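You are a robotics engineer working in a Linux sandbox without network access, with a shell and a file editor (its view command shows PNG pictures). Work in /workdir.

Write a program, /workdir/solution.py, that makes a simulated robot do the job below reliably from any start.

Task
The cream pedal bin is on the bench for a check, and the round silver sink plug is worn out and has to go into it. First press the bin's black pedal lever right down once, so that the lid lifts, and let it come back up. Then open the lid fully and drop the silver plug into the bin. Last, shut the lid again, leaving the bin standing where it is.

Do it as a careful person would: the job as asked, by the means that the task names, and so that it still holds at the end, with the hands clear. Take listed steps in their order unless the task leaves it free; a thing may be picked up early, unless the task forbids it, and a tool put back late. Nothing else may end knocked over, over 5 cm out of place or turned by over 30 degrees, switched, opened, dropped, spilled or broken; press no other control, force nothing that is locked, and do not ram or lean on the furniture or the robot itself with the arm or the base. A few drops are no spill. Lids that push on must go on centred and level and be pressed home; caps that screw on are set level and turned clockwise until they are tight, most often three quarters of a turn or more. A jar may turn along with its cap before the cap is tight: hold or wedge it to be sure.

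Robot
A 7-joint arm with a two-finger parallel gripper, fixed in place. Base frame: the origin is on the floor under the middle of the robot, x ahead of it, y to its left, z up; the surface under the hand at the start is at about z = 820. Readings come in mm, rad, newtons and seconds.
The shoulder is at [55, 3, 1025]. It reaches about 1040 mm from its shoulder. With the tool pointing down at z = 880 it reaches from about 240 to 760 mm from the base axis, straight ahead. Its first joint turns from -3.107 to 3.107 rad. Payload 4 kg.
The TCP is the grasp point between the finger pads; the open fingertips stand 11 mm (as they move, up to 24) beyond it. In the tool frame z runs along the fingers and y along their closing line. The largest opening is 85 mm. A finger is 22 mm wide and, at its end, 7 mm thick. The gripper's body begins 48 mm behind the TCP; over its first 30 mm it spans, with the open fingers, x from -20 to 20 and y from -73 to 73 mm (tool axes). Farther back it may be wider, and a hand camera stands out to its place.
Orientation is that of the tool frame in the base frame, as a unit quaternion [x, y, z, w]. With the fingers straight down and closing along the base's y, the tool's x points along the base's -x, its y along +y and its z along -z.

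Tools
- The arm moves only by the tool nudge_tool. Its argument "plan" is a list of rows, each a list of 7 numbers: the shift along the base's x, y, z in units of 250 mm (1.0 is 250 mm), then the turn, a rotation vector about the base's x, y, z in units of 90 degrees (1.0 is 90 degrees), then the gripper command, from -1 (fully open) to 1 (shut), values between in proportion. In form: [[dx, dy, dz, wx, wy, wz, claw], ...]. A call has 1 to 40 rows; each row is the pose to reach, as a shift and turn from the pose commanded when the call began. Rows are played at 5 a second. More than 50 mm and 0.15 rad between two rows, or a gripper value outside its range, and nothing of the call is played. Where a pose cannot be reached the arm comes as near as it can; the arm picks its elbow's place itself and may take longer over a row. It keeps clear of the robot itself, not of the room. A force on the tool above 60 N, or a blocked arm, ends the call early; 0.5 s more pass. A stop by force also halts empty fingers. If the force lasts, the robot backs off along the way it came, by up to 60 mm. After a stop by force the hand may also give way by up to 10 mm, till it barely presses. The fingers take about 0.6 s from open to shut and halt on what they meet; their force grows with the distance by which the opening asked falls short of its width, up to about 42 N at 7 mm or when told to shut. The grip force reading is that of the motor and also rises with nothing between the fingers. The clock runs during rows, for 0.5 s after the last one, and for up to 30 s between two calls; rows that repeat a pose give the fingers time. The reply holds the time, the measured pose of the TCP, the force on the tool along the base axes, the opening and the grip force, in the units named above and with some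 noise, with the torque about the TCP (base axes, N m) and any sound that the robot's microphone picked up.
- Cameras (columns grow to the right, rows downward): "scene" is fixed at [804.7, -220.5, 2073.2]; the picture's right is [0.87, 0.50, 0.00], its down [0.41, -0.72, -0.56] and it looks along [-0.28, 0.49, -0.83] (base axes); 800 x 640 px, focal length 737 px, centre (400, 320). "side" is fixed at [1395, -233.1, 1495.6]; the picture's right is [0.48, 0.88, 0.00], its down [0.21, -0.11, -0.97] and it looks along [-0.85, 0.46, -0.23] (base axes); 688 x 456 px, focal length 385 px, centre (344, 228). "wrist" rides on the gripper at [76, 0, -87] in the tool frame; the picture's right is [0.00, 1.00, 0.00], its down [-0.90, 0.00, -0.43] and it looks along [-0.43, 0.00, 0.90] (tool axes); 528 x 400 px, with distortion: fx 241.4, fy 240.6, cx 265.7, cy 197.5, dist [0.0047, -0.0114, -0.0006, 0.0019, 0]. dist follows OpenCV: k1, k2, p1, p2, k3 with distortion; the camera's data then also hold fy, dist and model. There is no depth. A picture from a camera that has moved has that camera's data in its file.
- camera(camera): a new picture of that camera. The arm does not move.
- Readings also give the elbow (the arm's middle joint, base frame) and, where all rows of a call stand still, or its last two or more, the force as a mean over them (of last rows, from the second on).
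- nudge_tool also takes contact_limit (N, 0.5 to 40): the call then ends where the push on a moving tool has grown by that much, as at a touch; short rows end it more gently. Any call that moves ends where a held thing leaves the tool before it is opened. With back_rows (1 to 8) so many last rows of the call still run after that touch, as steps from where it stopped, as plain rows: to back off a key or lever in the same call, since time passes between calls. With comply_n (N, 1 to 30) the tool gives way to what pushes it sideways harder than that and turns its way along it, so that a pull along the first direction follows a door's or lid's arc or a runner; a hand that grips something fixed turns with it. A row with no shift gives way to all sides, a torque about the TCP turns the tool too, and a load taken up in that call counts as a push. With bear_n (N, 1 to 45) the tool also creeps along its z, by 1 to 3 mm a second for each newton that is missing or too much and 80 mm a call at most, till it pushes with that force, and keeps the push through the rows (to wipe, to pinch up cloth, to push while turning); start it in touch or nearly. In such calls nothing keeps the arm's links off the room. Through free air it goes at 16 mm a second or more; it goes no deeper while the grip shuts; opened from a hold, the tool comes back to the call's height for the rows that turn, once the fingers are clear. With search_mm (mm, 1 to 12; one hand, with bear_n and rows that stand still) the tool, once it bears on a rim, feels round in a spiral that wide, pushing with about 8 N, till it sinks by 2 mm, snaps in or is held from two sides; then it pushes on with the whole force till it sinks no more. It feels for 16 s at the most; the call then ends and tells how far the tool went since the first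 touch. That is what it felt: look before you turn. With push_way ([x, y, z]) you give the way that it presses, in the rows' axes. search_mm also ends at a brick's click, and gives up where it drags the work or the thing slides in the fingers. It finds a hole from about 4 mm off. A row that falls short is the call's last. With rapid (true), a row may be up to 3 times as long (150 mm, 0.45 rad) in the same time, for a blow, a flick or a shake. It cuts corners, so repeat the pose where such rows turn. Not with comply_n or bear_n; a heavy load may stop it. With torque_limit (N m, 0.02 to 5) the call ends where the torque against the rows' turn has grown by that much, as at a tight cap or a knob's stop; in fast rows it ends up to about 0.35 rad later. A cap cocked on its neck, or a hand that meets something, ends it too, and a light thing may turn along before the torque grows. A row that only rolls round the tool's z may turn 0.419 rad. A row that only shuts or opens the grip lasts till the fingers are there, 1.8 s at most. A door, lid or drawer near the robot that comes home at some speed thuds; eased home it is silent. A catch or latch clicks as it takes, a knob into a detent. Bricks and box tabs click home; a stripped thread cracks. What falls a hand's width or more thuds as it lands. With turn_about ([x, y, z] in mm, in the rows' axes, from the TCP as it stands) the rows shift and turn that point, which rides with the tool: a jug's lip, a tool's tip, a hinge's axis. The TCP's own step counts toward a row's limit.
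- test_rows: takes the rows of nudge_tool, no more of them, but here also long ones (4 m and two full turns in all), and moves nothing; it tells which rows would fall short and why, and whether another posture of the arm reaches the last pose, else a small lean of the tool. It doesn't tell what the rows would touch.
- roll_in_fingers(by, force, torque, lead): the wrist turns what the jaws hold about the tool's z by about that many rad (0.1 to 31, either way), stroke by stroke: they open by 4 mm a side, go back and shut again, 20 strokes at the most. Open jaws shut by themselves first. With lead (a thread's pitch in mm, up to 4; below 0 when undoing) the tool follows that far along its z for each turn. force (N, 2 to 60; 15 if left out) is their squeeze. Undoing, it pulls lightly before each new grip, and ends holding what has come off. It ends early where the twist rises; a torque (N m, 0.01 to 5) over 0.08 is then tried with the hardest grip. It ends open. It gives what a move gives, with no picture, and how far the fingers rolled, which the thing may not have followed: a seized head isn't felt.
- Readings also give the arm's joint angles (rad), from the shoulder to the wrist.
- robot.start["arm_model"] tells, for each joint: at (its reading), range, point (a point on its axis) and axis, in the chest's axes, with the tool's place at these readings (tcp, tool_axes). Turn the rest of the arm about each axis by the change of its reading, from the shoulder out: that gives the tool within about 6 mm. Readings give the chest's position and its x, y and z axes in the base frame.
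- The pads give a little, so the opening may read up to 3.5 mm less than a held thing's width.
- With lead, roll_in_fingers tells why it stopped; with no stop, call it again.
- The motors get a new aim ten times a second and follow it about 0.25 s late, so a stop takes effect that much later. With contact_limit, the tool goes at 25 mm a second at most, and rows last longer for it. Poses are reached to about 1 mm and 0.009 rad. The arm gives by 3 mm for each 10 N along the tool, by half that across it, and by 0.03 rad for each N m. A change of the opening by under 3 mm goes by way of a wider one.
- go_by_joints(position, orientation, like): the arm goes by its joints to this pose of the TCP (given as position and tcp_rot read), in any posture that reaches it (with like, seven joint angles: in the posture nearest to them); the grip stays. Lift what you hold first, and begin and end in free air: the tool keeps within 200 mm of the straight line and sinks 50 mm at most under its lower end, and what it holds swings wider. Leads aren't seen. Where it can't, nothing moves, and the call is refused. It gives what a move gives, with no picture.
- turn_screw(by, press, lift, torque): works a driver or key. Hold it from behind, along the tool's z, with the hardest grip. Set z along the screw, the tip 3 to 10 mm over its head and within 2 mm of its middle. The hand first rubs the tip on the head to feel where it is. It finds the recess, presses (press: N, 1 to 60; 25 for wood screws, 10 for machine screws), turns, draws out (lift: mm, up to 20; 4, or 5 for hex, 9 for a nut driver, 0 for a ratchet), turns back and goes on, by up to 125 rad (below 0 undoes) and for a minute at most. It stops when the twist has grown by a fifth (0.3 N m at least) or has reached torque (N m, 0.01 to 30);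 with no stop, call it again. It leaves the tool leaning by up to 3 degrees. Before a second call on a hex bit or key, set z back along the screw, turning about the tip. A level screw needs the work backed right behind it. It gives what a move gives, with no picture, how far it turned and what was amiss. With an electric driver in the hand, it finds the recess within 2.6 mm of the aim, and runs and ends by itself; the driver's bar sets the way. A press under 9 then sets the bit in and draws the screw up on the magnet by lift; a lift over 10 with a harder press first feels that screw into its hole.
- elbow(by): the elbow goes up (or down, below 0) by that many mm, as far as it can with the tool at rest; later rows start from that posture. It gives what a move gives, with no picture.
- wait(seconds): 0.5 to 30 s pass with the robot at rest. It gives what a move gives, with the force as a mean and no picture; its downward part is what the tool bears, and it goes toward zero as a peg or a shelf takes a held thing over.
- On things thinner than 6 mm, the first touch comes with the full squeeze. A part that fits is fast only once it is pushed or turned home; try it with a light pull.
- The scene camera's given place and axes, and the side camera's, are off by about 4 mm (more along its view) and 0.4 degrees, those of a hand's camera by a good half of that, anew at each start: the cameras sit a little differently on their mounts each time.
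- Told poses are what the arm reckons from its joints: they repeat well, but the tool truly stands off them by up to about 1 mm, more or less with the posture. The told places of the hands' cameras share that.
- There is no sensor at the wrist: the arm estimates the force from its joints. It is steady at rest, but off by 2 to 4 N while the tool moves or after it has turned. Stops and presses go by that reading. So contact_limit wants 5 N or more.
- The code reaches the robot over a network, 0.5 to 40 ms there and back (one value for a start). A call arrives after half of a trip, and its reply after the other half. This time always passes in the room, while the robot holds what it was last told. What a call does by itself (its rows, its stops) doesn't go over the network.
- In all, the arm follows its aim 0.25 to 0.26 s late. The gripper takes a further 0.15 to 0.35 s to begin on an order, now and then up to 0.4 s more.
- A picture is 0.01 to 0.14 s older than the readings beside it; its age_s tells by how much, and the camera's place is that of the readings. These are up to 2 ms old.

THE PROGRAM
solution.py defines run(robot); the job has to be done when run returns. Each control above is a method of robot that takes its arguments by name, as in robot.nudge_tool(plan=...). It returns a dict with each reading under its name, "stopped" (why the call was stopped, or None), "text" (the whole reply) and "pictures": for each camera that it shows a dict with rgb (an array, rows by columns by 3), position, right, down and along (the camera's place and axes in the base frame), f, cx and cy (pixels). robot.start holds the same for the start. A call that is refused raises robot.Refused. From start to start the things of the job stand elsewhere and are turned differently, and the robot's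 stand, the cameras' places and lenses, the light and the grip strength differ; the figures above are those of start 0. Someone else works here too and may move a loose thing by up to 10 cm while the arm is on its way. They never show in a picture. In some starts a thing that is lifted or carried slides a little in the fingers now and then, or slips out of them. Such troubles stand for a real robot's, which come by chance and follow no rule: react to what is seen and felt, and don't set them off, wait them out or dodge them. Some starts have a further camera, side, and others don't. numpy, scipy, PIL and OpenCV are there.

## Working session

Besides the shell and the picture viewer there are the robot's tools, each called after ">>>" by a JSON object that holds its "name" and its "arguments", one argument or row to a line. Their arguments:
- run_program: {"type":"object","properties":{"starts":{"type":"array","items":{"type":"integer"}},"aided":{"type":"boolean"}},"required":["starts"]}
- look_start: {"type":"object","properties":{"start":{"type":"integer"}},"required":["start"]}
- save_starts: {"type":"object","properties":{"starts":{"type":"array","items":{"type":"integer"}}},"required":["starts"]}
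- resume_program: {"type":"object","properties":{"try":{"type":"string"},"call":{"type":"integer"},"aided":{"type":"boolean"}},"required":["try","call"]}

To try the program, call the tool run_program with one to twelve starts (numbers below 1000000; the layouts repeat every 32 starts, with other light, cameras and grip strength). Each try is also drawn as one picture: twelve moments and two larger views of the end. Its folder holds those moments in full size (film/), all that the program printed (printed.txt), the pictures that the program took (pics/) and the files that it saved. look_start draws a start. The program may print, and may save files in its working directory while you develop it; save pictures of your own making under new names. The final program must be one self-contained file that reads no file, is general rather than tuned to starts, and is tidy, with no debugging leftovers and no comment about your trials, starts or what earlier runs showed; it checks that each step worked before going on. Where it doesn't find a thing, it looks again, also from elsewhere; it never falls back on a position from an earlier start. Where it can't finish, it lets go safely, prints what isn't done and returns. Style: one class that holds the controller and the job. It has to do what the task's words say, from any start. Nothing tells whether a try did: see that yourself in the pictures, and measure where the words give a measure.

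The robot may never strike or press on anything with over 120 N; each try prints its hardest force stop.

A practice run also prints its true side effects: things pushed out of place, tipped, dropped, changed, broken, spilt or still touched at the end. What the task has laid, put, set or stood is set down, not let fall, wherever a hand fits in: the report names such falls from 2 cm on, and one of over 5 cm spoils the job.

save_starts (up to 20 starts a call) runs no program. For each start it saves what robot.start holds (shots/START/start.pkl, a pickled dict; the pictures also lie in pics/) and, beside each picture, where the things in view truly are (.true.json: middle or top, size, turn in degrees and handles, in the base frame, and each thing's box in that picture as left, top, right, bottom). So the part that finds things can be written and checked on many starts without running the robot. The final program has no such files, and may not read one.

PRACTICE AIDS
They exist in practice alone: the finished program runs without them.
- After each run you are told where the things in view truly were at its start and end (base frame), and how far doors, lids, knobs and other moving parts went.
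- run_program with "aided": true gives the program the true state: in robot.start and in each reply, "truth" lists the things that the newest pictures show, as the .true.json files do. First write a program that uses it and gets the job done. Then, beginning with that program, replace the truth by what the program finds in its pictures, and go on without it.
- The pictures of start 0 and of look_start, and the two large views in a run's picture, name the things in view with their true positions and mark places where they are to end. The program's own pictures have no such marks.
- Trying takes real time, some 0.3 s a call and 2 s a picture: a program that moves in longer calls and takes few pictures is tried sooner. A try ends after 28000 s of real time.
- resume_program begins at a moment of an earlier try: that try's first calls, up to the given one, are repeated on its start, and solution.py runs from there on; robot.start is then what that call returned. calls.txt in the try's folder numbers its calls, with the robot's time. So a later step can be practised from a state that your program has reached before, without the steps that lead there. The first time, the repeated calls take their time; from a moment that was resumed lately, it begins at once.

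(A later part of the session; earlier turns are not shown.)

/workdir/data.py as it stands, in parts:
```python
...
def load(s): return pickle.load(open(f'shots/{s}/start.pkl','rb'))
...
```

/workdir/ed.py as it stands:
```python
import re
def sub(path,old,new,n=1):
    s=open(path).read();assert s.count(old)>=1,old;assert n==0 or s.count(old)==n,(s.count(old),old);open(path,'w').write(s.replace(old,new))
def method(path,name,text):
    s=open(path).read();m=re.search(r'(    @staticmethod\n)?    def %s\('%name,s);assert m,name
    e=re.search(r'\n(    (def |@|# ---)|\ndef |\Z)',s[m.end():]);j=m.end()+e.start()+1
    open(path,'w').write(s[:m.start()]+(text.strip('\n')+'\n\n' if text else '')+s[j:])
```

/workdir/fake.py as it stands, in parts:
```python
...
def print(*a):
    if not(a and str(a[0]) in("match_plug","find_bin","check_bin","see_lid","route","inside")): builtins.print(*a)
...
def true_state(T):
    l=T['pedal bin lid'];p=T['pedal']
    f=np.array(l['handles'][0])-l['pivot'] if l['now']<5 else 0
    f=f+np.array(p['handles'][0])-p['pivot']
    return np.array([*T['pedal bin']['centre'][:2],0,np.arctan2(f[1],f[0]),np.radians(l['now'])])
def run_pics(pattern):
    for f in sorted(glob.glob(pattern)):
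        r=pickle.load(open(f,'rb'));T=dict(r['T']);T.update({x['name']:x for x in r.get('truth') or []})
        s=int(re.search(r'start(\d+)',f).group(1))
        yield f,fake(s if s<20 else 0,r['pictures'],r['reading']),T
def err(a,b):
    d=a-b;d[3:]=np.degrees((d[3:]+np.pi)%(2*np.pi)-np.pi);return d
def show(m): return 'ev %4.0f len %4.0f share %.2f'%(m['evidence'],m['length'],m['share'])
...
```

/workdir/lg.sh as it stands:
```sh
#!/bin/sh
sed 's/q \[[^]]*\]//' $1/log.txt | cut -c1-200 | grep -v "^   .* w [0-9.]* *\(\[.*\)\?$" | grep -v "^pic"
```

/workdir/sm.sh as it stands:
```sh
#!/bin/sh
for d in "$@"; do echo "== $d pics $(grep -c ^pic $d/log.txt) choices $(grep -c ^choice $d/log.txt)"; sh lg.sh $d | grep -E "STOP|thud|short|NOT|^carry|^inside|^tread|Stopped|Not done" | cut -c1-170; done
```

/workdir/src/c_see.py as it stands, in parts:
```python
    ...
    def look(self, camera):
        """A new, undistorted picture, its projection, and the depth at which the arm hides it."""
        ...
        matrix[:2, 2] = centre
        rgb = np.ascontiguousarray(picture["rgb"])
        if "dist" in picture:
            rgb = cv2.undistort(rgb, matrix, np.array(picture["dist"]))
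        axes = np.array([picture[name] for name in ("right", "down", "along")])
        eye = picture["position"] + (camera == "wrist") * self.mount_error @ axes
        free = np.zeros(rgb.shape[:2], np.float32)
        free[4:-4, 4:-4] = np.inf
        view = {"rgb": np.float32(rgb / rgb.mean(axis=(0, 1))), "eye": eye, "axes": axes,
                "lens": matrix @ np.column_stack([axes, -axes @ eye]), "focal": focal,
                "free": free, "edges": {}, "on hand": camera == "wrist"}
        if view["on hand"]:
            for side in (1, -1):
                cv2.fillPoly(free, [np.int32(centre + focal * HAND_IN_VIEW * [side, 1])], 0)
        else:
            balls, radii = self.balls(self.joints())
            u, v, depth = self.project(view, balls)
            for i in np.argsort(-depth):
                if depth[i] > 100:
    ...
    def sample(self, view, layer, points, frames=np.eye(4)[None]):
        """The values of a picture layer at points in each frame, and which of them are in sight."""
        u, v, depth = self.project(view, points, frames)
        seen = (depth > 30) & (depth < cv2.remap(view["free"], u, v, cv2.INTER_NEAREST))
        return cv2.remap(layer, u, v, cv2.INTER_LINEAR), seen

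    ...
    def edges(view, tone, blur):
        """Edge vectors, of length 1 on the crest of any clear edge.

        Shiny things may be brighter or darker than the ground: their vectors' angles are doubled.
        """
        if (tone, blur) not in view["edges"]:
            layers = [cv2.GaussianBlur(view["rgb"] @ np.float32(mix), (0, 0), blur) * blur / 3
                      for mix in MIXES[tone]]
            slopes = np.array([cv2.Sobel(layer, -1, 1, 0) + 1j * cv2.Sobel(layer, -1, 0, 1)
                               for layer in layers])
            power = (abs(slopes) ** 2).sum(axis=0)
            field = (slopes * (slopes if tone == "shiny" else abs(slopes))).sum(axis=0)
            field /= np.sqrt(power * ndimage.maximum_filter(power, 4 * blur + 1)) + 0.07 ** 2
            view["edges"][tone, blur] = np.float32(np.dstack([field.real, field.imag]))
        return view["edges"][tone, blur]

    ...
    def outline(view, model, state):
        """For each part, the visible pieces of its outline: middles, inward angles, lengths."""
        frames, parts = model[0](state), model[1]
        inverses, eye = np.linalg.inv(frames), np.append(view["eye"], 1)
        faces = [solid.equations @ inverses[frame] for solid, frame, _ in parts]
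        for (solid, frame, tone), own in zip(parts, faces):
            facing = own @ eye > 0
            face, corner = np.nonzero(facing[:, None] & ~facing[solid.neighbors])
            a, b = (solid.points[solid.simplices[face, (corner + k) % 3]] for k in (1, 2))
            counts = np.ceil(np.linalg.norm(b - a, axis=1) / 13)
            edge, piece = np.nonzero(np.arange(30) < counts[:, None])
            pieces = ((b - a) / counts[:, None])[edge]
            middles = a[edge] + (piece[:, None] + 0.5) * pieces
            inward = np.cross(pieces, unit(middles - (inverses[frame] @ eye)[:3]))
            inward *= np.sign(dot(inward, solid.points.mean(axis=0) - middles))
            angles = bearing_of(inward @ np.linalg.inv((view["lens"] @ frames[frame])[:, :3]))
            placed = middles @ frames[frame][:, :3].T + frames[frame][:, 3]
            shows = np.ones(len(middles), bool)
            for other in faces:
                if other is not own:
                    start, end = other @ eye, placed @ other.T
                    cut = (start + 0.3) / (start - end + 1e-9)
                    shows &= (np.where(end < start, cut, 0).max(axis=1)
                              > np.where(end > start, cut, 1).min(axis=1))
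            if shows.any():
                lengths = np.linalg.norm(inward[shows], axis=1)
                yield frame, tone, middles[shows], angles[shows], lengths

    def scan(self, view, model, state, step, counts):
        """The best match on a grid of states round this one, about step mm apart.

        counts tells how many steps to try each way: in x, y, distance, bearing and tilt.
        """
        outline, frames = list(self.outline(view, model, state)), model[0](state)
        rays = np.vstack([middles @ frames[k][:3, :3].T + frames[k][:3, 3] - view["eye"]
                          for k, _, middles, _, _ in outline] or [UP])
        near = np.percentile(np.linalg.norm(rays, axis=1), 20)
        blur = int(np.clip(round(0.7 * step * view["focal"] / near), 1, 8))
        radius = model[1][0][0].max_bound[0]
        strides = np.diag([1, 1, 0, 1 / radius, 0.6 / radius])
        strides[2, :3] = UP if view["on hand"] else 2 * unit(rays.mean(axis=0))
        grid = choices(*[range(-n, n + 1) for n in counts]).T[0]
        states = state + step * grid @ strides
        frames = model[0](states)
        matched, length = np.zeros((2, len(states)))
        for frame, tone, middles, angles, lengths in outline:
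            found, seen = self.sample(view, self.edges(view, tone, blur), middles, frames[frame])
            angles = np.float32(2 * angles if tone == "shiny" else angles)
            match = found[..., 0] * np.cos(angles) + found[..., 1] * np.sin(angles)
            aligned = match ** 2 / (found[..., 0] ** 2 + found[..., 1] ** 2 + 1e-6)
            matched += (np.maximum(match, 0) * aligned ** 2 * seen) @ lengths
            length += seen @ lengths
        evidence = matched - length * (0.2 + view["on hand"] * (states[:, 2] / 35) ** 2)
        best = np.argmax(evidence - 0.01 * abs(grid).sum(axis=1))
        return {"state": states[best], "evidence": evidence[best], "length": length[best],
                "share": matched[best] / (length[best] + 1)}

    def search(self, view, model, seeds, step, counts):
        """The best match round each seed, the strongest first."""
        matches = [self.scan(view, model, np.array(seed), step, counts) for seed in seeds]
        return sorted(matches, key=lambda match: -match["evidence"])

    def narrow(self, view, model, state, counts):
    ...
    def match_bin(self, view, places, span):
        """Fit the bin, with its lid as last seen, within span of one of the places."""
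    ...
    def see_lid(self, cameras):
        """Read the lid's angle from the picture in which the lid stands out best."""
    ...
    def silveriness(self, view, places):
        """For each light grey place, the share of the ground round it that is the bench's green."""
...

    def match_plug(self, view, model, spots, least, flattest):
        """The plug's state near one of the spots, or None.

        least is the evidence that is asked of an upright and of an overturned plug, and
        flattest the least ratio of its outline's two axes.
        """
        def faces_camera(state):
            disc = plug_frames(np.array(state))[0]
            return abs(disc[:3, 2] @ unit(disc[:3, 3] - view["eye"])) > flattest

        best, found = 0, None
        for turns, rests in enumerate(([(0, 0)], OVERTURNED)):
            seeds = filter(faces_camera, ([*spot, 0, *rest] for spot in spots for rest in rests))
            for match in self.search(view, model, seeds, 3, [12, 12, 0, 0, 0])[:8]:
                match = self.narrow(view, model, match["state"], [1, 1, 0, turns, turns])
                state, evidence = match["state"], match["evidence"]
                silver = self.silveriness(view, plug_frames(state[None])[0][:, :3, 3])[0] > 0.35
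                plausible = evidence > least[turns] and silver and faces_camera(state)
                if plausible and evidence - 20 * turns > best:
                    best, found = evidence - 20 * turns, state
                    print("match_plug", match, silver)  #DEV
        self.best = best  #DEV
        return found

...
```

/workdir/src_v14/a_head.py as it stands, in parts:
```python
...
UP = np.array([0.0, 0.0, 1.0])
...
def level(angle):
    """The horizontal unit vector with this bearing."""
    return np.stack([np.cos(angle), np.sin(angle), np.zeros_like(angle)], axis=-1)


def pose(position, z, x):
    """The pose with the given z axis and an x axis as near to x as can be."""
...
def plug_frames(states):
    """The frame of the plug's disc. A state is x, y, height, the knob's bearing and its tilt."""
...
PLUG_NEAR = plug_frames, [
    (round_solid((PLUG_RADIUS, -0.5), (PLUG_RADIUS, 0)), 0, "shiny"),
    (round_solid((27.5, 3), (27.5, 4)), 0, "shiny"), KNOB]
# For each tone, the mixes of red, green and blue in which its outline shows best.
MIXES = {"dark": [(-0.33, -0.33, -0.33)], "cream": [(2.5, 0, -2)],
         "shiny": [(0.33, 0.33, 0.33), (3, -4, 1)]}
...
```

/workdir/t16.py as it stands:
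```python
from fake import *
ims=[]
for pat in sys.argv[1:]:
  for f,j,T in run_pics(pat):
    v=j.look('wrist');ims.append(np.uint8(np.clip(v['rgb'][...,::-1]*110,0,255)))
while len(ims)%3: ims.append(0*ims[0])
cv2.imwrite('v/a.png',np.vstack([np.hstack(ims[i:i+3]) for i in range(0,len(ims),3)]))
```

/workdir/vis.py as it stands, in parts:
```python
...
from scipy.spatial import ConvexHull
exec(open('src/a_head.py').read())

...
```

View /workdir/v/a.png

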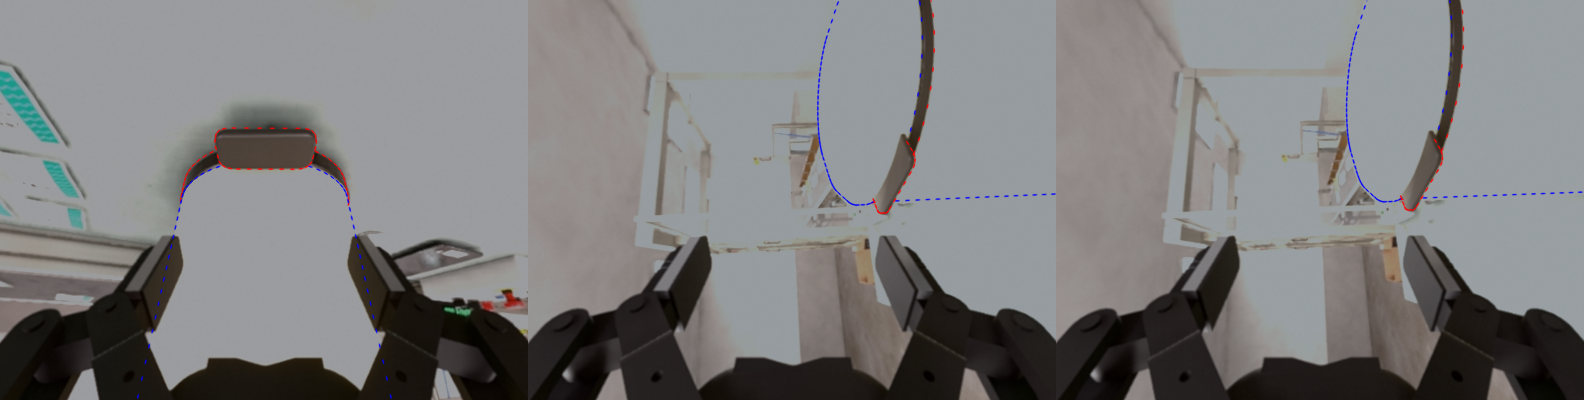

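```bash
cd /workdir; for s in 23 113 1022 1011; do d=runs/027_start$s; echo == $d; grep -E "^(raw|near|find_bin|check_bin|see_lid|match_plug|inside|Stopped|Not|Done)|STOP|plug_near" $d/log.txt | sed 's/len [0-9]* //; s/share //; s/match_plug/mp/; s/ True//' | sed '/^mp/!s/\[.*\]//' | cut -c1-70 | tr '\n' ';'; echo; done; sed -n '/^carry/,$p' runs/027_start1022/log.txt | sed 's/q \[[^]]*\]//' | head -6;  sh sm.sh runs/027_start10[19]4; python t16.py 'runs/027_start23/p*near.pkl' 'runs/027_start23/p*wrist_[cs]*.pkl' 'runs/027_start1011/p*near.pkl'
```

```text
== runs/027_start23
find_bin ev 1233 0.75 ;mp ev 76 0.49 [751.5, -312.0, 0.0, 0.0, 0.0];raw ev 178 0.47 ;check_bin ev 200 0.50 ;see_lid scene 347 ev 1029 0.64 ;see_lid side 399 ev 1143 0.69 ;see_lid scene 480 ev 1236 0.75 ;see_lid side 299 ev 1084 0.69 ;raw ev 12 0.22 ;check_bin ev 200 0.50 ;see_lid wrist 35 ev 33 0.33 ;see_lid scene 190 ev 1057 0.65 ;pic 10 wrist plug_near;mp ev 71 0.45 [646.5, -418.0, 0.0, 19.2, 134.5];mp ev 76 0.49 [752.5, -311.0, 0.0, 0.0, 0.0];mp ev 58 0.48 [750.5, -321.0, 0.0, 0.0, 0.0];mp ev 79 0.50 [751.0, -314.0, 0.0, 0.0, 0.0];mp ev 80 0.50 [751.5, -312.0, 0.0, 0.0, 0.0];mp ev 76 0.49 [752.0, -312.0, 0.0, 0.0, 0.0];mp ev 78 0.50 [752.5, -311.5, 0.0, 0.0, 0.0];mp ev 76 0.49 [752.5, -311.5, 0.0, 0.0, 0.0];mp ev 78 0.50 [752.5, -311.5, 0.0, 0.0, 0.0];mp ev 70 0.47 [752.0, -312.0, 0.0, 0.0, 0.0];mp ev 47 0.52 [749.5, -314.5, 0.0, 0.0, 0.0];mp ev 78 0.50 [752.5, -311.5, 0.0, 0.0, 0.0];mp ev 79 0.50 [752.0, -312.0, 0.0, 0.0, 0.0];mp ev 80 0.51 [752.0, -312.0, 0.0, 0.0, 0.0];mp ev 83 0.51 [752.5, -312.0, 0.0, 0.0, 0.0];mp ev 42 0.35 [748.5, -314.5, 0.0, 0.0, 0.0];mp ev 66 0.51 [749.0, -310.5, 0.0, -6.7, 179.0];mp ev 72 0.55 [747.0, -311.0, 0.0, 223.4, 149.6];mp ev 80 0.50 [752.0, -312.0, 0.0, 0.0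, 0.0];mp ev 77 0.49 [752.5, -312.0, 0.0, 0.0, 0.0];mp ev 80 0.50 [752.5, -311.5, 0.0, 0.0, 0.0];mp ev 79 0.50 [752.0, -312.0, 0.0, 0.0, 0.0];inside 0 0;inside 2348 ;Stopped: the plug is not seen within reach, nor in the bin.;raw ev 204 0.38 ;check_bin ev 200 0.50 ;see_lid wrist 119 ev 51 0.27 ;see_lid scene 464 ev 1233 0.75 ;Not done: drop the plug into the bin.;
== runs/027_start113
find_bin ev 91 0.27 ;find_bin ev 500 0.81 ;mp ev 99 0.56 [296.9, 107.9, 0.0, 0.0, 0.0];check_bin ev 336 0.71 ;see_lid scene 201 ev 577 0.46 ;see_lid side 302 ev 818 0.56 ;see_lid scene 104 ev 525 0.43 ;see_lid side 469 ev 1053 0.71 ;check_bin ev 426 0.67 ;see_lid wrist 251 ev 244 0.73 ;see_lid scene 222 ev 567 0.43 ;pic 11 wrist plug_near;mp ev 136 0.51 [297.4, 104.9, 0.0, 0.0, 0.0];pic 12 wrist plug_near;mp ev 135 0.50 [344.4, 143.4, 0.0, 0.0, 0.0];mp ev 130 0.67 [344.4, 143.4, 0.0, 0.0, 0.0];pic 15 wrist plug_near;mp ev 148 0.53 [343.4, 143.4, 0.0, 0.0, 0.0];pic 16 wrist plug_near;mp ev 136 0.51 [343.9, 142.9, 0.0, 0.0, 0.0];check_bin ev 398 0.62 ;see_lid wrist 359 ev 479 0.67 ;see_lid scene 119 ev 504 0.42 ;Done.;
== runs/027_start1022
find_bin ev 1259 0.77 ;mp ev 72 0.48 [550.5, -109.5, 0.0, 0.0, 0.0];check_bin ev 358 0.75 ;see_lid scene 445 ev 1150 0.70 ;see_lid side 357 ev 1117 0.69 ;see_lid scene 465 ev 1263 0.77 ;see_lid side 463 ev 1188 0.77 ;check_bin ev 477 0.68 ;see_lid wrist 117 ev 115 0.65 ;see_lid scene 484 ev 1164 0.69 ;pic 10 wrist plug_near;mp ev 140 0.52 [551.0, -107.0, 0.0, 0.0, 0.0];pic 11 wrist plug_near;mp ev 81 0.44 [457.0, -130.5, 0.0, 0.0, 0.0];mp ev 40 0.39 [449.5, -136.0, 0.0, 0.0, 0.0];pic 13 wrist plug_near;mp ev 125 0.48 [457.5, -131.5, 0.0, 0.0, 0.0];pic 14 wrist plug_near;mp ev 95 0.42 [458.0, -130.5, 0.0, 0.0, 0.0];check_bin ev 468 0.66 ;see_lid wrist 315 ev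 427 0.60 ;see_lid scene 493 ev 1260 0.77 ;Done.;
== runs/027_start1011
find_bin ev 1097 0.71 ;mp ev 57 0.43 [820.4, 237.9, 0.0, 0.0, 0.0];check_bin ev 368 0.76 ;see_lid scene 383 ev 981 0.62 ;see_lid side 445 ev 1112 0.70 ;see_lid scene 536 ev 1083 0.71 ;see_lid side 464 ev 1161 0.75 ;check_bin ev 412 0.74 ;see_lid wrist 151 ev 153 0.80 ;see_lid scene 296 ev 948 0.60 ;pic 10 wrist plug_near;mp ev 142 0.52 [808.9, 241.4, 0.0, 0.0, 0.0];pic 11 wrist plug_near;mp ev 156 0.55 [808.9, 241.4, 0.0, 0.0, 0.0];   110.3  ;mp ev 69 0.47 [797.4, 86.4, 0.0, 0.0, 0.0];pic 13 wrist plug_near;mp ev 108 0.44 [784.4, 87.9, 0.0, 0.0, 0.0];pic 14 wrist plug_near;mp ev 118 0.47 [784.4, 87.4, 0.0, 0.0, 0.0];   135.0  ;mp ev 62 0.44 [797.9, 85.9, 0.0, 0.0, 0.0];pic 16 wrist plug_near;mp ev 104 0.43 [784.4, 87.4, 0.0, 0.0, 0.0];pic 17 wrist plug_near;mp ev 109 0.44 [784.4, 87.4, 0.0, 0.0, 0.0];   165.3  ;mp ev 78 0.50 [782.9, -122.1, 0.0, 0.0, 0.0];pic 19 wrist plug_near;mp ev 145 0.54 [771.4, -123.6, 0.0, 0.0, 0.0];pic 20 wrist plug_near;mp ev 163 0.59 [771.4, -123.6, 0.0, 0.0, 0.0];check_bin ev 291 0.63 ;see_lid wrist 475 ev 790 0.71 ;see_lid scene 487 ev 1114 0.72 ;Done.;
carry 117 294 [2.22 2.37]
   135.6 [571.8, -416.4, 1260.5] F [-0.5, 3.14, -0.97] w 20.5    [94.0, [581.0, -425.0, 1240.0], [579.0, -424.0, 992.0]] 
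   137.6 [572.3, -416.2, 1180.5] F [-1.73, -0.02, -2.33] w 20.5    [94.0, [582.0, -425.0, 1160.0], [579.0, -424.0, 992.0]] 
   139.5 [572.3, -416.2, 1180.5] F [-2.11, 0.04, -2.54] w 46.0   thud [94.0, [581.0, -421.0, 857.0], [579.0, -424.0, 992.0]] 
   141.0 [572.6, -416.1, 1258.8] F [-1.77, 3.35, -2.11] w 46.0    [94.0, [581.0, -421.0, 857.0], [579.0, -424.0, 992.0]] 
   143.1 [572.6, -416.1, 1258.8] F [-1.34, 3.05, -2.02] w 84.7    [94.0, [581.0, -421.0, 857.0], [579.0, -424.0, 992.0]] 
== runs/027_start1014 pics 17 choices 5
tread 0.21773378568047974
carry 63 438 [2.39 2.49]
   142.2 [436.5, 492.3, 1178.9] F [0.03, -1.28, 0.98] w 45.6   thud [94.0, [446.0, 506.0, 857.0], [448.0, 506.0, 992.0]] 
== runs/027_start1094 pics 17 choices 5
tread -0.882266214319543
carry 89 438 [2.39 2.53]
   109.5 [491.9, 220.4, 1057.3] F [2.6, -1.1, 0.8] w 0.0  STOP stopped in row 10: the held thing left the tool; the commanded pose is now the measured one thud [94.0, [42
carry 89 438 [2.38 2.46]
   143.7 [747.5, -67.2, 1178.7] F [0.87, -1.06, -1.72] w 44.8   thud [94.0, [778.0, -12.0, 857.0], [764.0, -69.0, 992.0]] 
```

View /workdir/v/a.png

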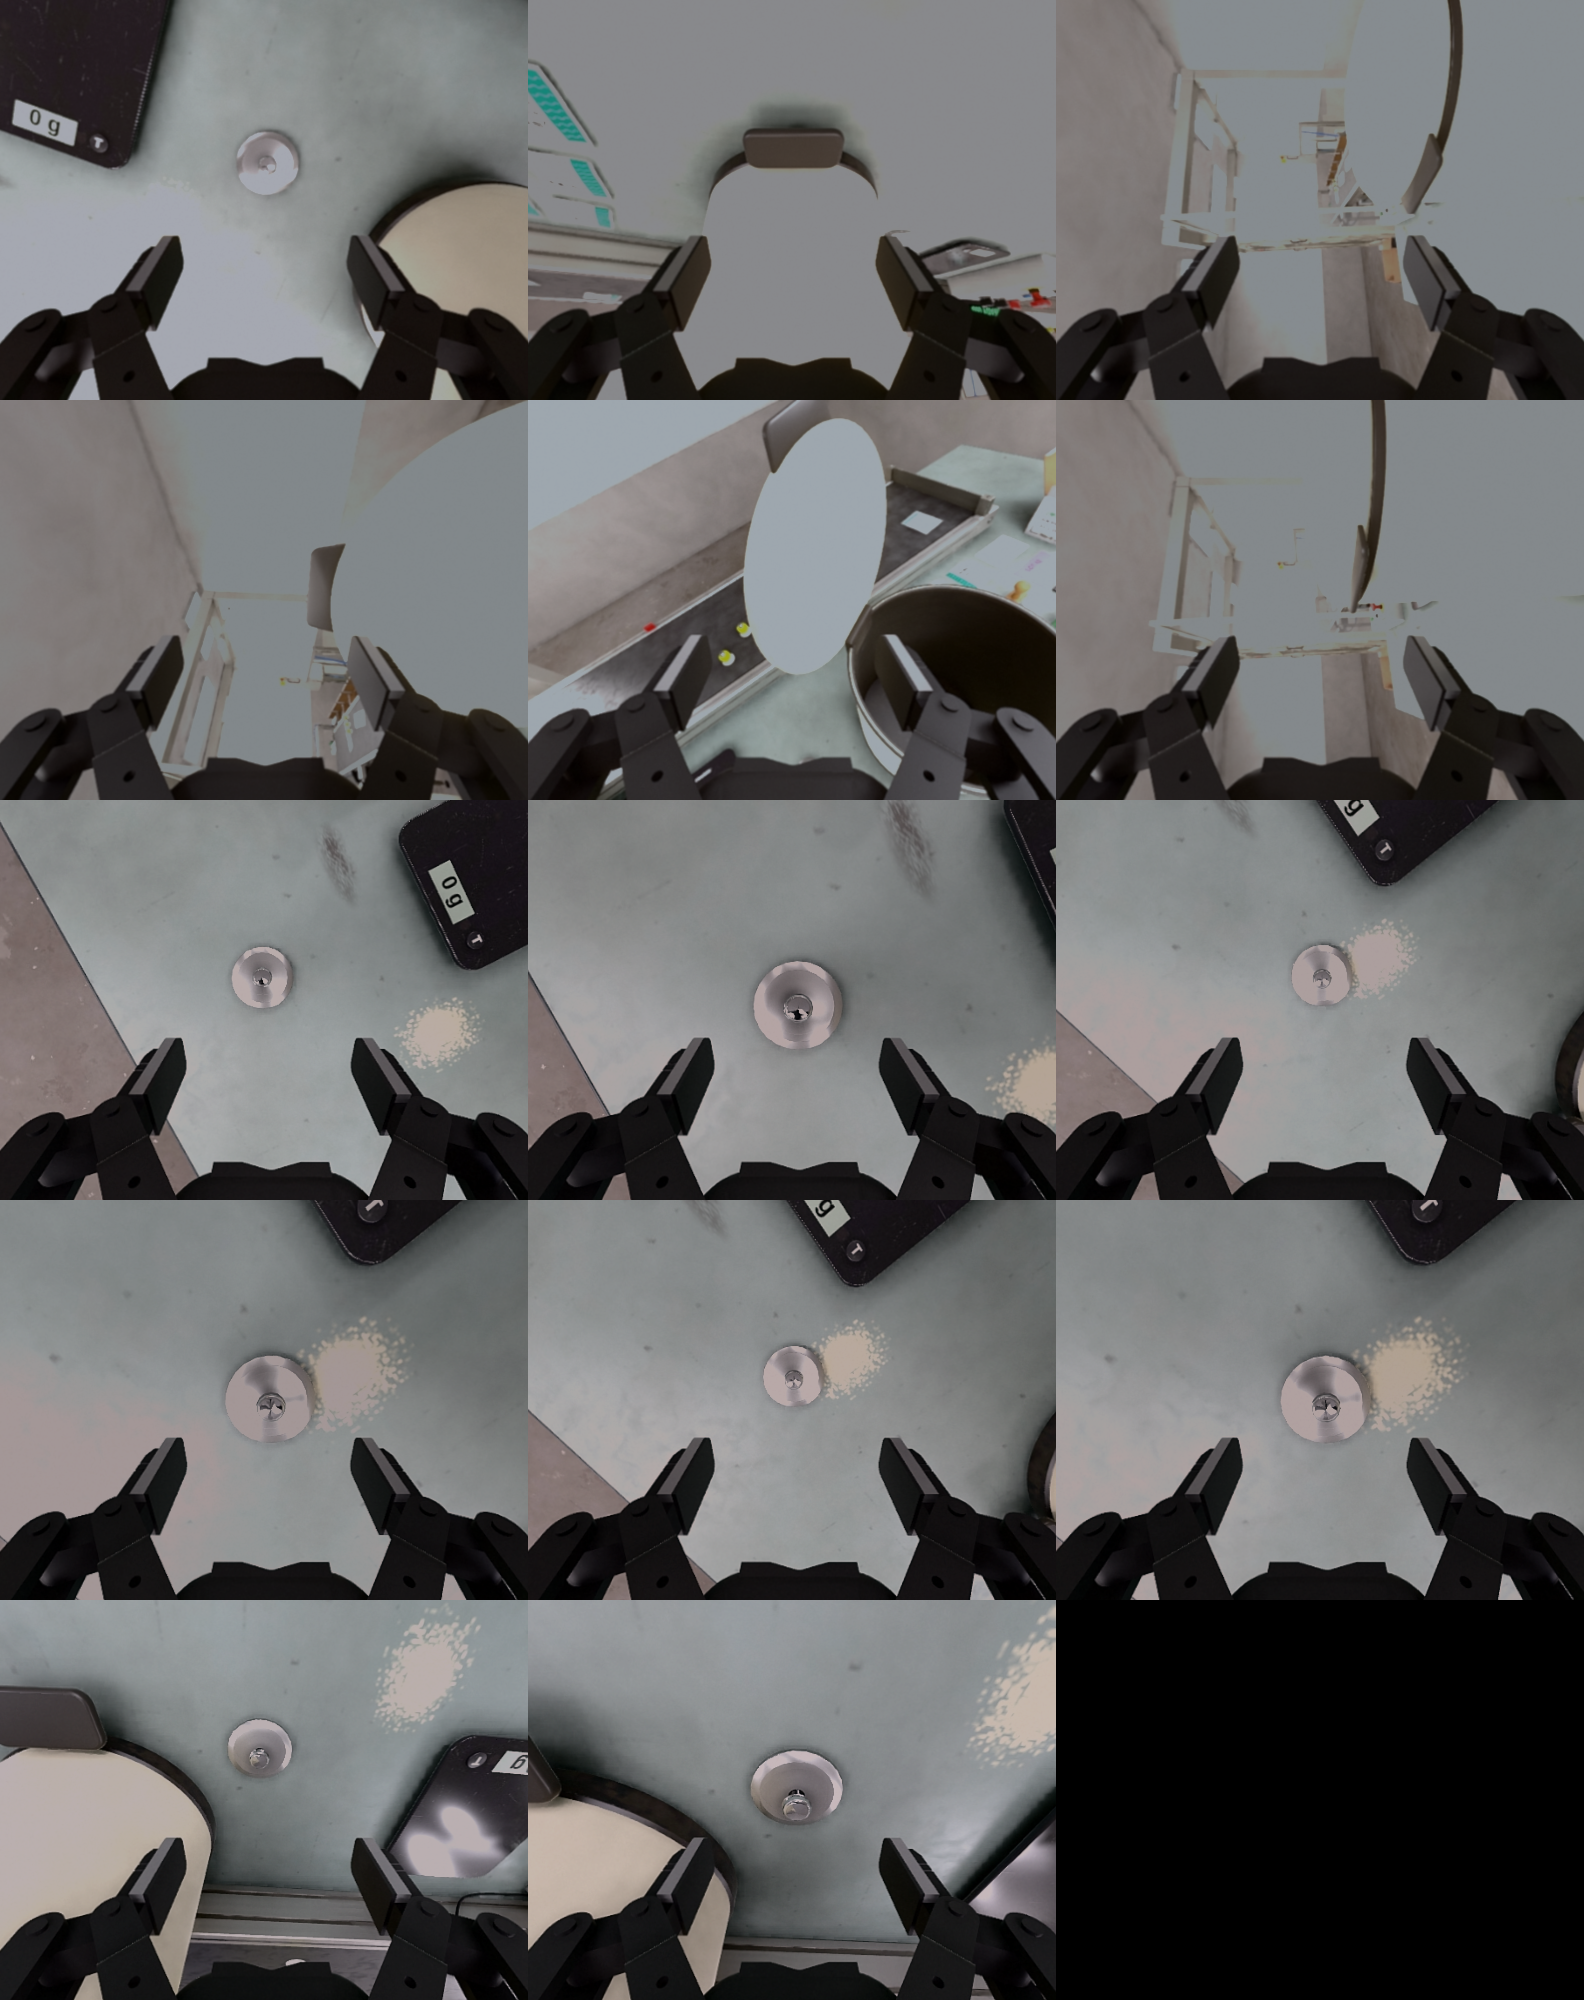

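```bash
cd /workdir; sh sm.sh runs/027_start1011 | cut -c1-140; cat > t24.py <<'E'
from fake import *
ring = level(np.linspace(0, 2 * np.pi, 16, endpoint=False))
rows=[]
for f,j,T in run_pics(sys.argv[1]):
    r=pickle.load(open(f,'rb'));j.mount_error=r['mount'];j.bin=r['bin'];j.lid=r['lid']
    v=j.look('wrist');c=np.array(T['plug']['centre'],float)
    m=j.narrow(v,PLUG_NEAR,j.search(v,PLUG_NEAR,[[*c[:2],0,0,0]],3,[4,4,0,0,0])[0]['state'],[1,1,0,0,0])
    p=plug_frames(m['state'][None])[0][:,:3,3]
    col,seen=j.sample(v,np.log(v['rgb']+.05),np.vstack([20*ring,48*ring]),pose(p,UP,level(0.)));col[...,::2]-=col[...,1:2]
    d=np.median(col[0,:16],0);g=np.median(col[0,16:]-d,0)
    sys.stdout.write('%s %s silver %.2f disc %s ground %s\n'%(f[9:24],show(m),j.silveriness(v,p)[0],np.round(d.astype(float),3).tolist(),np.round(g.astype(float),3).tolist()))
E
python t24.py 'runs/027_*/p*near.pkl'
```

```text
== runs/027_start1011 pics 23 choices 7
tread 0.3177337856805025
carry 75 440 [2.12 2.48]
   110.3 [766.8, 25.7, 1136.9] F [-1.2, -0.6, 0.8] w 0.0  STOP stopped in row 14: the held thing left the tool; the commanded pose is now th
   135.0 [780.8, 86.7, 928.6] F [-0.07, 0.15, -0.7] w 0.0  STOP stopped in row 8: the held thing left the tool; the commanded pose is now th
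carry 75 440 [2.11 2.47]
   165.3 [736.8, -153.0, 1259.3] F [-1.1, -4.0, -1.1] w 0.0  STOP stopped in row 24: the held thing left the tool; the commanded pose is now
carry 32 440 [2.53 2.71]
   209.5 [716.4, -324.0, 1178.3] F [1.28, -1.31, -3.46] w 46.4   thud [94.0, [733.0, -334.0, 857.0], [733.0, -331.0, 992.0]] 
start1011/p10_w ev  141 len  448 share 0.51 silver 1.00 disc [0.054, 0.304, 0.017] ground [-0.088, 0.029, -0.018]
start1011/p11_w ev  151 len  448 share 0.54 silver 1.00 disc [0.069, 0.229, 0.02] ground [-0.085, 0.01, -0.019]
start1011/p13_w ev  109 len  447 share 0.44 silver 0.81 disc [0.077, 0.403, -0.002] ground [-0.1, -0.046, 0.006]
start1011/p14_w ev  120 len  444 share 0.47 silver 0.81 disc [0.075, 0.353, -0.002] ground [-0.099, -0.019, 0.001]
start1011/p16_w ev  104 len  447 share 0.43 silver 0.81 disc [0.084, 0.456, -0.002] ground [-0.098, -0.105, 0.003]
start1011/p17_w ev  108 len  444 share 0.44 silver 0.81 disc [0.084, 0.41, -0.0] ground [-0.095, -0.088, 0.003]
start1011/p19_w ev  144 len  429 share 0.53 silver 1.00 disc [0.045, 0.142, 0.027] ground [-0.087, 0.108, -0.024]
start1011/p20_w ev  162 len  412 share 0.59 silver 1.00 disc [0.07, 0.018, 0.019] ground [-0.1, 0.201, -0.012]
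start1014/p10_w ev  154 len  440 share 0.55 silver 0.69 disc [0.018, 0.818, 0.03] ground [-0.062, -0.333, -0.026]
start1014/p11_w ev  106 len  311 share 0.54 silver 0.88 disc [0.028, 0.614, 0.033] ground [-0.071, -0.201, -0.031]
start1014/p13_w ev  152 len  440 share 0.54 silver 1.00 disc [0.026, 0.778, 0.037] ground [-0.061, -0.337, -0.025]
start1014/p14_w ev  146 len  431 share 0.54 silver 1.00 disc [0.052, 0.685, 0.032] ground [-0.069, -0.287, -0.025]
start1022/p10_w ev  140 len  442 share 0.52 silver 0.94 disc [0.086, 0.379, 0.001] ground [-0.091, 0.0, 0.0]
start1022/p11_w ev   81 len  334 share 0.44 silver 0.69 disc [0.074, 0.35, -0.0] ground [-0.093, -0.019, -0.002]
start1022/p13_w ev  125 len  443 share 0.48 silver 0.94 disc [0.093, 0.416, -0.002] ground [-0.109, -0.002, 0.001]
start1022/p14_w ev   95 len  432 share 0.42 silver 0.69 disc [0.091, 0.353, -0.0] ground [-0.096, -0.001, 0.0]
start1094/p10_w ev  119 len  439 share 0.47 silver 1.00 disc [0.045, 0.526, -0.012] ground [-0.071, -0.175, 0.008]
start1094/p11_w ev  117 len  432 share 0.47 silver 0.94 disc [0.051, 0.363, 0.018] ground [-0.073, -0.061, -0.022]
start1094/p13_w ev  113 len  440 share 0.46 silver 1.00 disc [0.055, 0.486, 0.008] ground [-0.072, -0.121, -0.013]
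start1094/p14_w ev  142 len  432 share 0.53 silver 1.00 disc [0.061, 0.274, 0.017] ground [-0.071, 0.04, -0.022]
start113/p11_wr ev  135 len  442 share 0.51 silver 1.00 disc [0.053, 0.545, -0.002] ground [-0.068, -0.204, -0.003]
start113/p12_wr ev  135 len  447 share 0.50 silver 1.00 disc [0.064, 0.186, 0.014] ground [-0.085, 0.071, -0.025]
start113/p15_wr ev  149 len  442 share 0.54 silver 1.00 disc [0.06, 0.502, 0.01] ground [-0.076, -0.23, -0.016]
start113/p16_wr ev  136 len  432 share 0.51 silver 1.00 disc [0.07, 0.426, 0.004] ground [-0.073, -0.181, -0.009]
start23/p10_wri ev   85 len  448 share 0.39 silver 0.00 disc [-0.015, 0.453, 0.051] ground [-0.009, -0.098, -0.053]
start73/p10_wri ev  105 len  443 share 0.44 silver 0.75 disc [-0.002, 0.429, -0.006] ground [-0.03, -0.034, 0.001]
start73/p11_wri ev   98 len  433 share 0.43 silver 0.69 disc [0.014, 0.45, -0.003] ground [-0.032, -0.073, -0.001]
start81/p10_wri ev  121 len  443 share 0.47 silver 1.00 disc [0.051, 0.498, -0.013] ground [-0.073, -0.103, 0.002]
start81/p11_wri ev   67 len  431 share 0.36 silver 1.00 disc [0.06, 0.467, -0.061] ground [-0.072, -0.077, 0.048]
```

```bash
cd /workdir; cat > t25.py <<'E'
"""bin/lid matching on real and artificially overexposed pictures"""
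from fake import *
from multiprocessing import Pool
def one(a):
    f,gain=a
    _,j,T=next(run_pics(f));r=pickle.load(open(f,'rb'));cam=f.split('/')[-1].split('_')[1]
    P=j.robot.pictures[cam];P['rgb']=np.uint8(np.clip(P['rgb']*float(gain),0,255));w=(P['rgb'].min(2)>=245).mean()
    j.mount_error=r['mount'];j.bin=r['bin'];j.lid=r['lid'];ts=true_state(T)
    if 'check_bin' in f:
        m=j.match_bin(j.look(cam),[j.bin[:2]],40);e=err(m['state'],ts)
        return f,gain,w,m['evidence']>=90 and m['share']>=.42,np.linalg.norm(e[:3])<8 and abs(e[3])<3,'%s %s'%(show(m),e)
    j.lid=-1;ok=j.see_lid([cam]);return f,gain,w,ok,abs(j.lid-ts[4])<.09,'%.0f %.0f'%(np.degrees(j.lid),np.degrees(ts[4]))
if __name__=='__main__':
    G=lambda p:sorted(glob.glob(p))
    A=[(f,1) for f in G('runs/027_start23/p*wrist_[cs]*.pkl')+G('runs/027_start113/p*scene_see*.pkl')+G('runs/027_start1022/p*wrist_[cs]*.pkl')+G('runs/027_start[78][13]/p*wrist_[cs]*.pkl')]
    for s in(113,1014,1094,1011): A+=[(f,g) for f in G(f'runs/027_start{s}/p*wrist_[cs]*.pkl') for g in(1.3,1.6,2)]
    with Pool(2) as P: R=P.map(one,A)
    for r in R:
        if (r[1]==1 and r[2]>.1) or not(r[3] and r[4]): print(r[0][9:-4],r[1],'%.2f'%r[2],'ok' if r[3] else 'UNSEEN','' if r[4] else 'WRONG',r[5])
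    print(len(R),'good',sum(r[3] and r[4] for r in R),'accepted wrong',sum(r[3] and not r[4] for r in R))
E
time python t25.py
```

```text
start23/p02_wrist_check_bin 1 0.64 ok  ev  178 len  656 share 0.47 [-0.5 -2.1 -0.5 -0.6  0. ]
start23/p07_wrist_check_bin 1 0.46 UNSEEN  ev   12 len  764 share 0.22 [ 6.5  1.9 -3.  -1.9  0. ]
start23/p08_wrist_see_lid 1 0.43 UNSEEN WRONG -57 94
start23/p44_wrist_check_bin 1 0.25 UNSEEN WRONG ev  204 len 1115 share 0.38 [ 1.   9.5 -1.  -2.1  0. ]
start23/p45_wrist_see_lid 1 0.50 UNSEEN WRONG -57 -0
start113/p04_scene_see_lid 1 0.58 ok  68 68
start113/p06_scene_see_lid 1 0.61 ok  0 -0
start113/p10_scene_see_lid 1 0.57 ok  94 94
start113/p19_scene_see_lid 1 0.61 UNSEEN WRONG -57 -0
start1022/p02_wrist_check_bin 1 0.12 ok  ev  358 len  648 share 0.75 [2.  0.9 0.5 0.3 0. ]
start1022/p07_wrist_check_bin 1 0.32 ok  ev  477 len 1005 share 0.68 [2.  1.9 3.  0.1 0. ]
start1022/p08_wrist_see_lid 1 0.32 ok  94 94
start1022/p15_wrist_check_bin 1 0.18 ok  ev  468 len 1009 share 0.66 [ 6.2  3.3 -0.5 -0.5  0. ]
start1022/p16_wrist_see_lid 1 0.31 ok  0 -0
start73/p07_wrist_check_bin 1 0.20 ok  ev  298 len  962 share 0.51 [-0.9 -2.1  1.   0.4  0. ]
start73/p08_wrist_see_lid 1 0.19 ok  94 94
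start73/p12_wrist_check_bin 1 0.15 ok  ev  323 len  998 share 0.52 [-7.1  2.  -1.  -1.5  0. ]
start73/p13_wrist_see_lid 1 0.17 ok  0 -0
start81/p07_wrist_check_bin 1 0.20 ok  ev  521 len  900 share 0.78 [-2.2  7.5 -0.5 -1.2  0. ]
start113/p08_wrist_check_bin 1.6 0.53 UNSEEN  ev  195 len  949 share 0.42 [-0.1  1.4  4.  -1.5  0. ]
start113/p08_wrist_check_bin 2 0.66 UNSEEN  ev  159 len  949 share 0.38 [ 0.9  1.4  4.  -0.3  0. ]
start113/p17_wrist_check_bin 1.6 0.38 ok WRONG ev  229 len  962 share 0.44 [-8.4 -0.7  2.   1.2  0. ]
start113/p17_wrist_check_bin 2 0.51 UNSEEN WRONG ev  187 len  961 share 0.40 [-9.4 -0.2  2.5  0.9  0. ]
start113/p18_wrist_see_lid 2 0.58 UNSEEN WRONG -57 -0
start1014/p15_wrist_check_bin 2 0.42 UNSEEN WRONG ev  218 len  992 share 0.42 [ 2.1 -8.6  0.   1.7  0. ]
start1094/p07_wrist_check_bin 2 0.73 UNSEEN  ev   93 len  729 share 0.33 [ 1.4 -0.5  1.   1.9  0. ]
start1011/p07_wrist_check_bin 1.6 0.63 UNSEEN  ev   95 len  761 share 0.33 [-2.6 -2.2  2.  -0.   0. ]
start1011/p07_wrist_check_bin 2 0.77 UNSEEN  ev   54 len  751 share 0.28 [-2.1 -1.2  2.5  0.2  0. ]
start1011/p08_wrist_see_lid 1.6 0.69 UNSEEN WRONG -57 94
start1011/p08_wrist_see_lid 2 0.80 UNSEEN WRONG -57 94
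start1011/p21_wrist_check_bin 1.3 0.47 UNSEEN  ev  107 len  657 share 0.36 [-0.1  0.3  0.  -0.1  0. ]
start1011/p21_wrist_check_bin 1.6 0.58 UNSEEN  ev   42 len  658 share 0.26 [-0.6  0.3  0.   0.1  0. ]
start1011/p21_wrist_check_bin 2 0.65 UNSEEN  ev    5 len  654 share 0.21 [-0.6 -0.7  0.   0.4  0. ]
start1011/p22_wrist_see_lid 2 0.75 UNSEEN WRONG -57 -0
84 good 64 accepted wrong 1
real	0m30.523s
user	0m54.714s
sys	0m0.673s
```

```bash
cd /workdir; python - <<'E'
from ed import *
c='src/c_see.py'
sub(c,'''        view = {"rgb"''','''        glare = ndimage.minimum_filter(rgb.min(axis=2), 7) > 243
        view = {"rgb"''')
sub(c,'''"free": free, "edges": {},''','''"free": free, "glare": glare, "edges": {},''')
sub(c,'''        """Edge vectors, of length 1 on the crest of any clear edge.
''','''        """Edge vectors, of length 1 on the crest of any clear edge, and where there is no glare.
''')
sub(c,'np.dstack([field.real, field.imag]))','np.dstack([field.real, field.imag, ~view["glare"]]))')
sub(c,'''            view["edges"][tone, blur] = np.float32(np.dstack([field.real, field.imag, ~view["glare"]]))''','''            planes = field.real, field.imag, ~view["glare"]
            view["edges"][tone, blur] = np.float32(np.dstack(planes))''')
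sub(c,'length += seen @ lengths','length += (seen * found[..., 2]) @ lengths')
sub(c,'''        for (solid, frame, tone), own in zip(parts, faces):
''','''        for (solid, frame, tone), own in zip(parts, faces):
            if tone == "cream" and view["washed out"]:
                tone = "shiny"
''')
sub(c,'''"free": free, "glare": glare, "edges": {}, "on hand": camera == "wrist"}''','''"free": free, "glare": glare, "washed out": glare.mean() > 0.15,
                "edges": {}, "on hand": camera == "wrist"}''')
E
time python t25.py
```

```text
start23/p02_wrist_check_bin 1 0.64 ok  ev  294 len  618 share 0.67 [-0.5 -0.6  0.  -0.1  0. ]
start23/p07_wrist_check_bin 1 0.46 ok  ev  176 len  602 share 0.49 [ 0.  -0.6  2.  -1.4  0. ]
start23/p08_wrist_see_lid 1 0.43 ok  94 94
start23/p44_wrist_check_bin 1 0.25 ok  ev  387 len 1139 share 0.54 [ 1.   2.5  2.  -0.5  0. ]
start23/p45_wrist_see_lid 1 0.50 ok  0 -0
start113/p04_scene_see_lid 1 0.58 ok  68 68
start113/p06_scene_see_lid 1 0.61 ok  0 -0
start113/p10_scene_see_lid 1 0.57 ok WRONG 0 94
start113/p19_scene_see_lid 1 0.61 ok  0 -0
start1022/p02_wrist_check_bin 1 0.12 ok  ev  358 len  648 share 0.75 [2.  0.9 0.5 0.3 0. ]
start1022/p07_wrist_check_bin 1 0.32 ok  ev  437 len  965 share 0.66 [2.  1.9 3.  0.1 0. ]
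start1022/p08_wrist_see_lid 1 0.32 ok  94 94
start1022/p15_wrist_check_bin 1 0.18 ok  ev  456 len  999 share 0.66 [ 6.2  2.8 -0.5 -0.2  0. ]
start1022/p16_wrist_see_lid 1 0.31 ok  0 -0
start73/p07_wrist_check_bin 1 0.20 ok  ev  411 len  978 share 0.62 [-0.9 -1.1  0.5  0.4  0. ]
start73/p08_wrist_see_lid 1 0.19 ok  94 94
start73/p12_wrist_check_bin 1 0.15 ok  ev  339 len 1008 share 0.54 [-1.6  0.   0.5 -0.3  0. ]
start73/p13_wrist_see_lid 1 0.17 ok  0 -0
start81/p07_wrist_check_bin 1 0.20 ok  ev  435 len  890 share 0.69 [-2.2  7.5 -0.5 -1.2  0. ]
start113/p17_wrist_check_bin 1.6 0.38 ok WRONG ev  226 len  864 share 0.46 [-7.9 -0.7  1.5  0.7  0. ]
start113/p17_wrist_check_bin 2 0.51 ok WRONG ev  221 len  756 share 0.50 [-9.4 -0.2  2.5  0.7  0. ]
start1011/p07_wrist_check_bin 2 0.77 ok WRONG ev  122 len  368 share 0.54 [ 0.9 -9.7 -3.   1.6  0. ]
84 good 80 accepted wrong 4
real	0m30.247s
user	0m55.176s
sys	0m0.944s
```

```bash
cd /workdir; python - <<'E'
from ed import *
sub('src/c_see.py','tone = "shiny"\n','tone = "white"\n')
sub('src/a_head.py','"cream": [(2.5, 0, -2)],','"cream": [(2.5, 0, -2)], "white": [(0.5, 0.5, 0.5)],')
E
python t25.py | grep -E "start23|scene|WRONG|UNSEEN|good"; sed -i 's/"white": \[(0.5, 0.5, 0.5)\]/"white": [(2.5, 1.5, -2)]/' src/a_head.py;  python t25.py | grep -E "start23|scene|WRONG|UNSEEN|good"
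```

```text
start23/p02_wrist_check_bin 1 0.64 ok  ev  298 len  617 share 0.68 [-1.  -0.6  0.5 -0.1  0. ]
start23/p07_wrist_check_bin 1 0.46 ok  ev  210 len  597 share 0.56 [-1.  -0.1  2.5 -0.3  0. ]
start23/p08_wrist_see_lid 1 0.43 ok  94 94
start23/p44_wrist_check_bin 1 0.25 ok  ev  408 len 1137 share 0.56 [ 0.5  3.   2.5 -0.3  0. ]
start23/p45_wrist_see_lid 1 0.50 ok  0 -0
start113/p04_scene_see_lid 1 0.58 ok  68 68
start113/p06_scene_see_lid 1 0.61 ok  0 -0
start113/p10_scene_see_lid 1 0.57 ok  94 94
start113/p19_scene_see_lid 1 0.61 ok  0 -0
start113/p17_wrist_check_bin 1.6 0.38 ok WRONG ev  235 len  888 share 0.47 [-8.9 -0.7  2.   0.7  0. ]
start113/p17_wrist_check_bin 2 0.51 ok WRONG ev  235 len  756 share 0.52 [-9.4 -0.2  2.5  0.7  0. ]
84 good 82 accepted wrong 2
start23/p02_wrist_check_bin 1 0.64 ok  ev  280 len  617 share 0.65 [-1.  -0.6  0.5 -0.1  0. ]
start23/p07_wrist_check_bin 1 0.46 ok WRONG ev  148 len  360 share 0.65 [12.5  2.4 -6.5 -1.6  0. ]
start23/p08_wrist_see_lid 1 0.43 ok  94 94
start23/p44_wrist_check_bin 1 0.25 ok  ev  368 len 1137 share 0.53 [ 0.5  3.   2.5 -0.3  0. ]
start23/p45_wrist_see_lid 1 0.50 ok  0 -0
start113/p04_scene_see_lid 1 0.58 ok  68 68
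start113/p06_scene_see_lid 1 0.61 ok  0 -0
start113/p10_scene_see_lid 1 0.57 ok  94 94
start113/p19_scene_see_lid 1 0.61 ok  0 -0
start113/p17_wrist_check_bin 1.6 0.38 ok WRONG ev  255 len  856 share 0.50 [-8.4 -0.7  1.5  0.9  0. ]
start113/p17_wrist_check_bin 2 0.51 ok WRONG ev  244 len  756 share 0.53 [-9.4 -0.2  2.5  0.7  0. ]
84 good 81 accepted wrong 3
```

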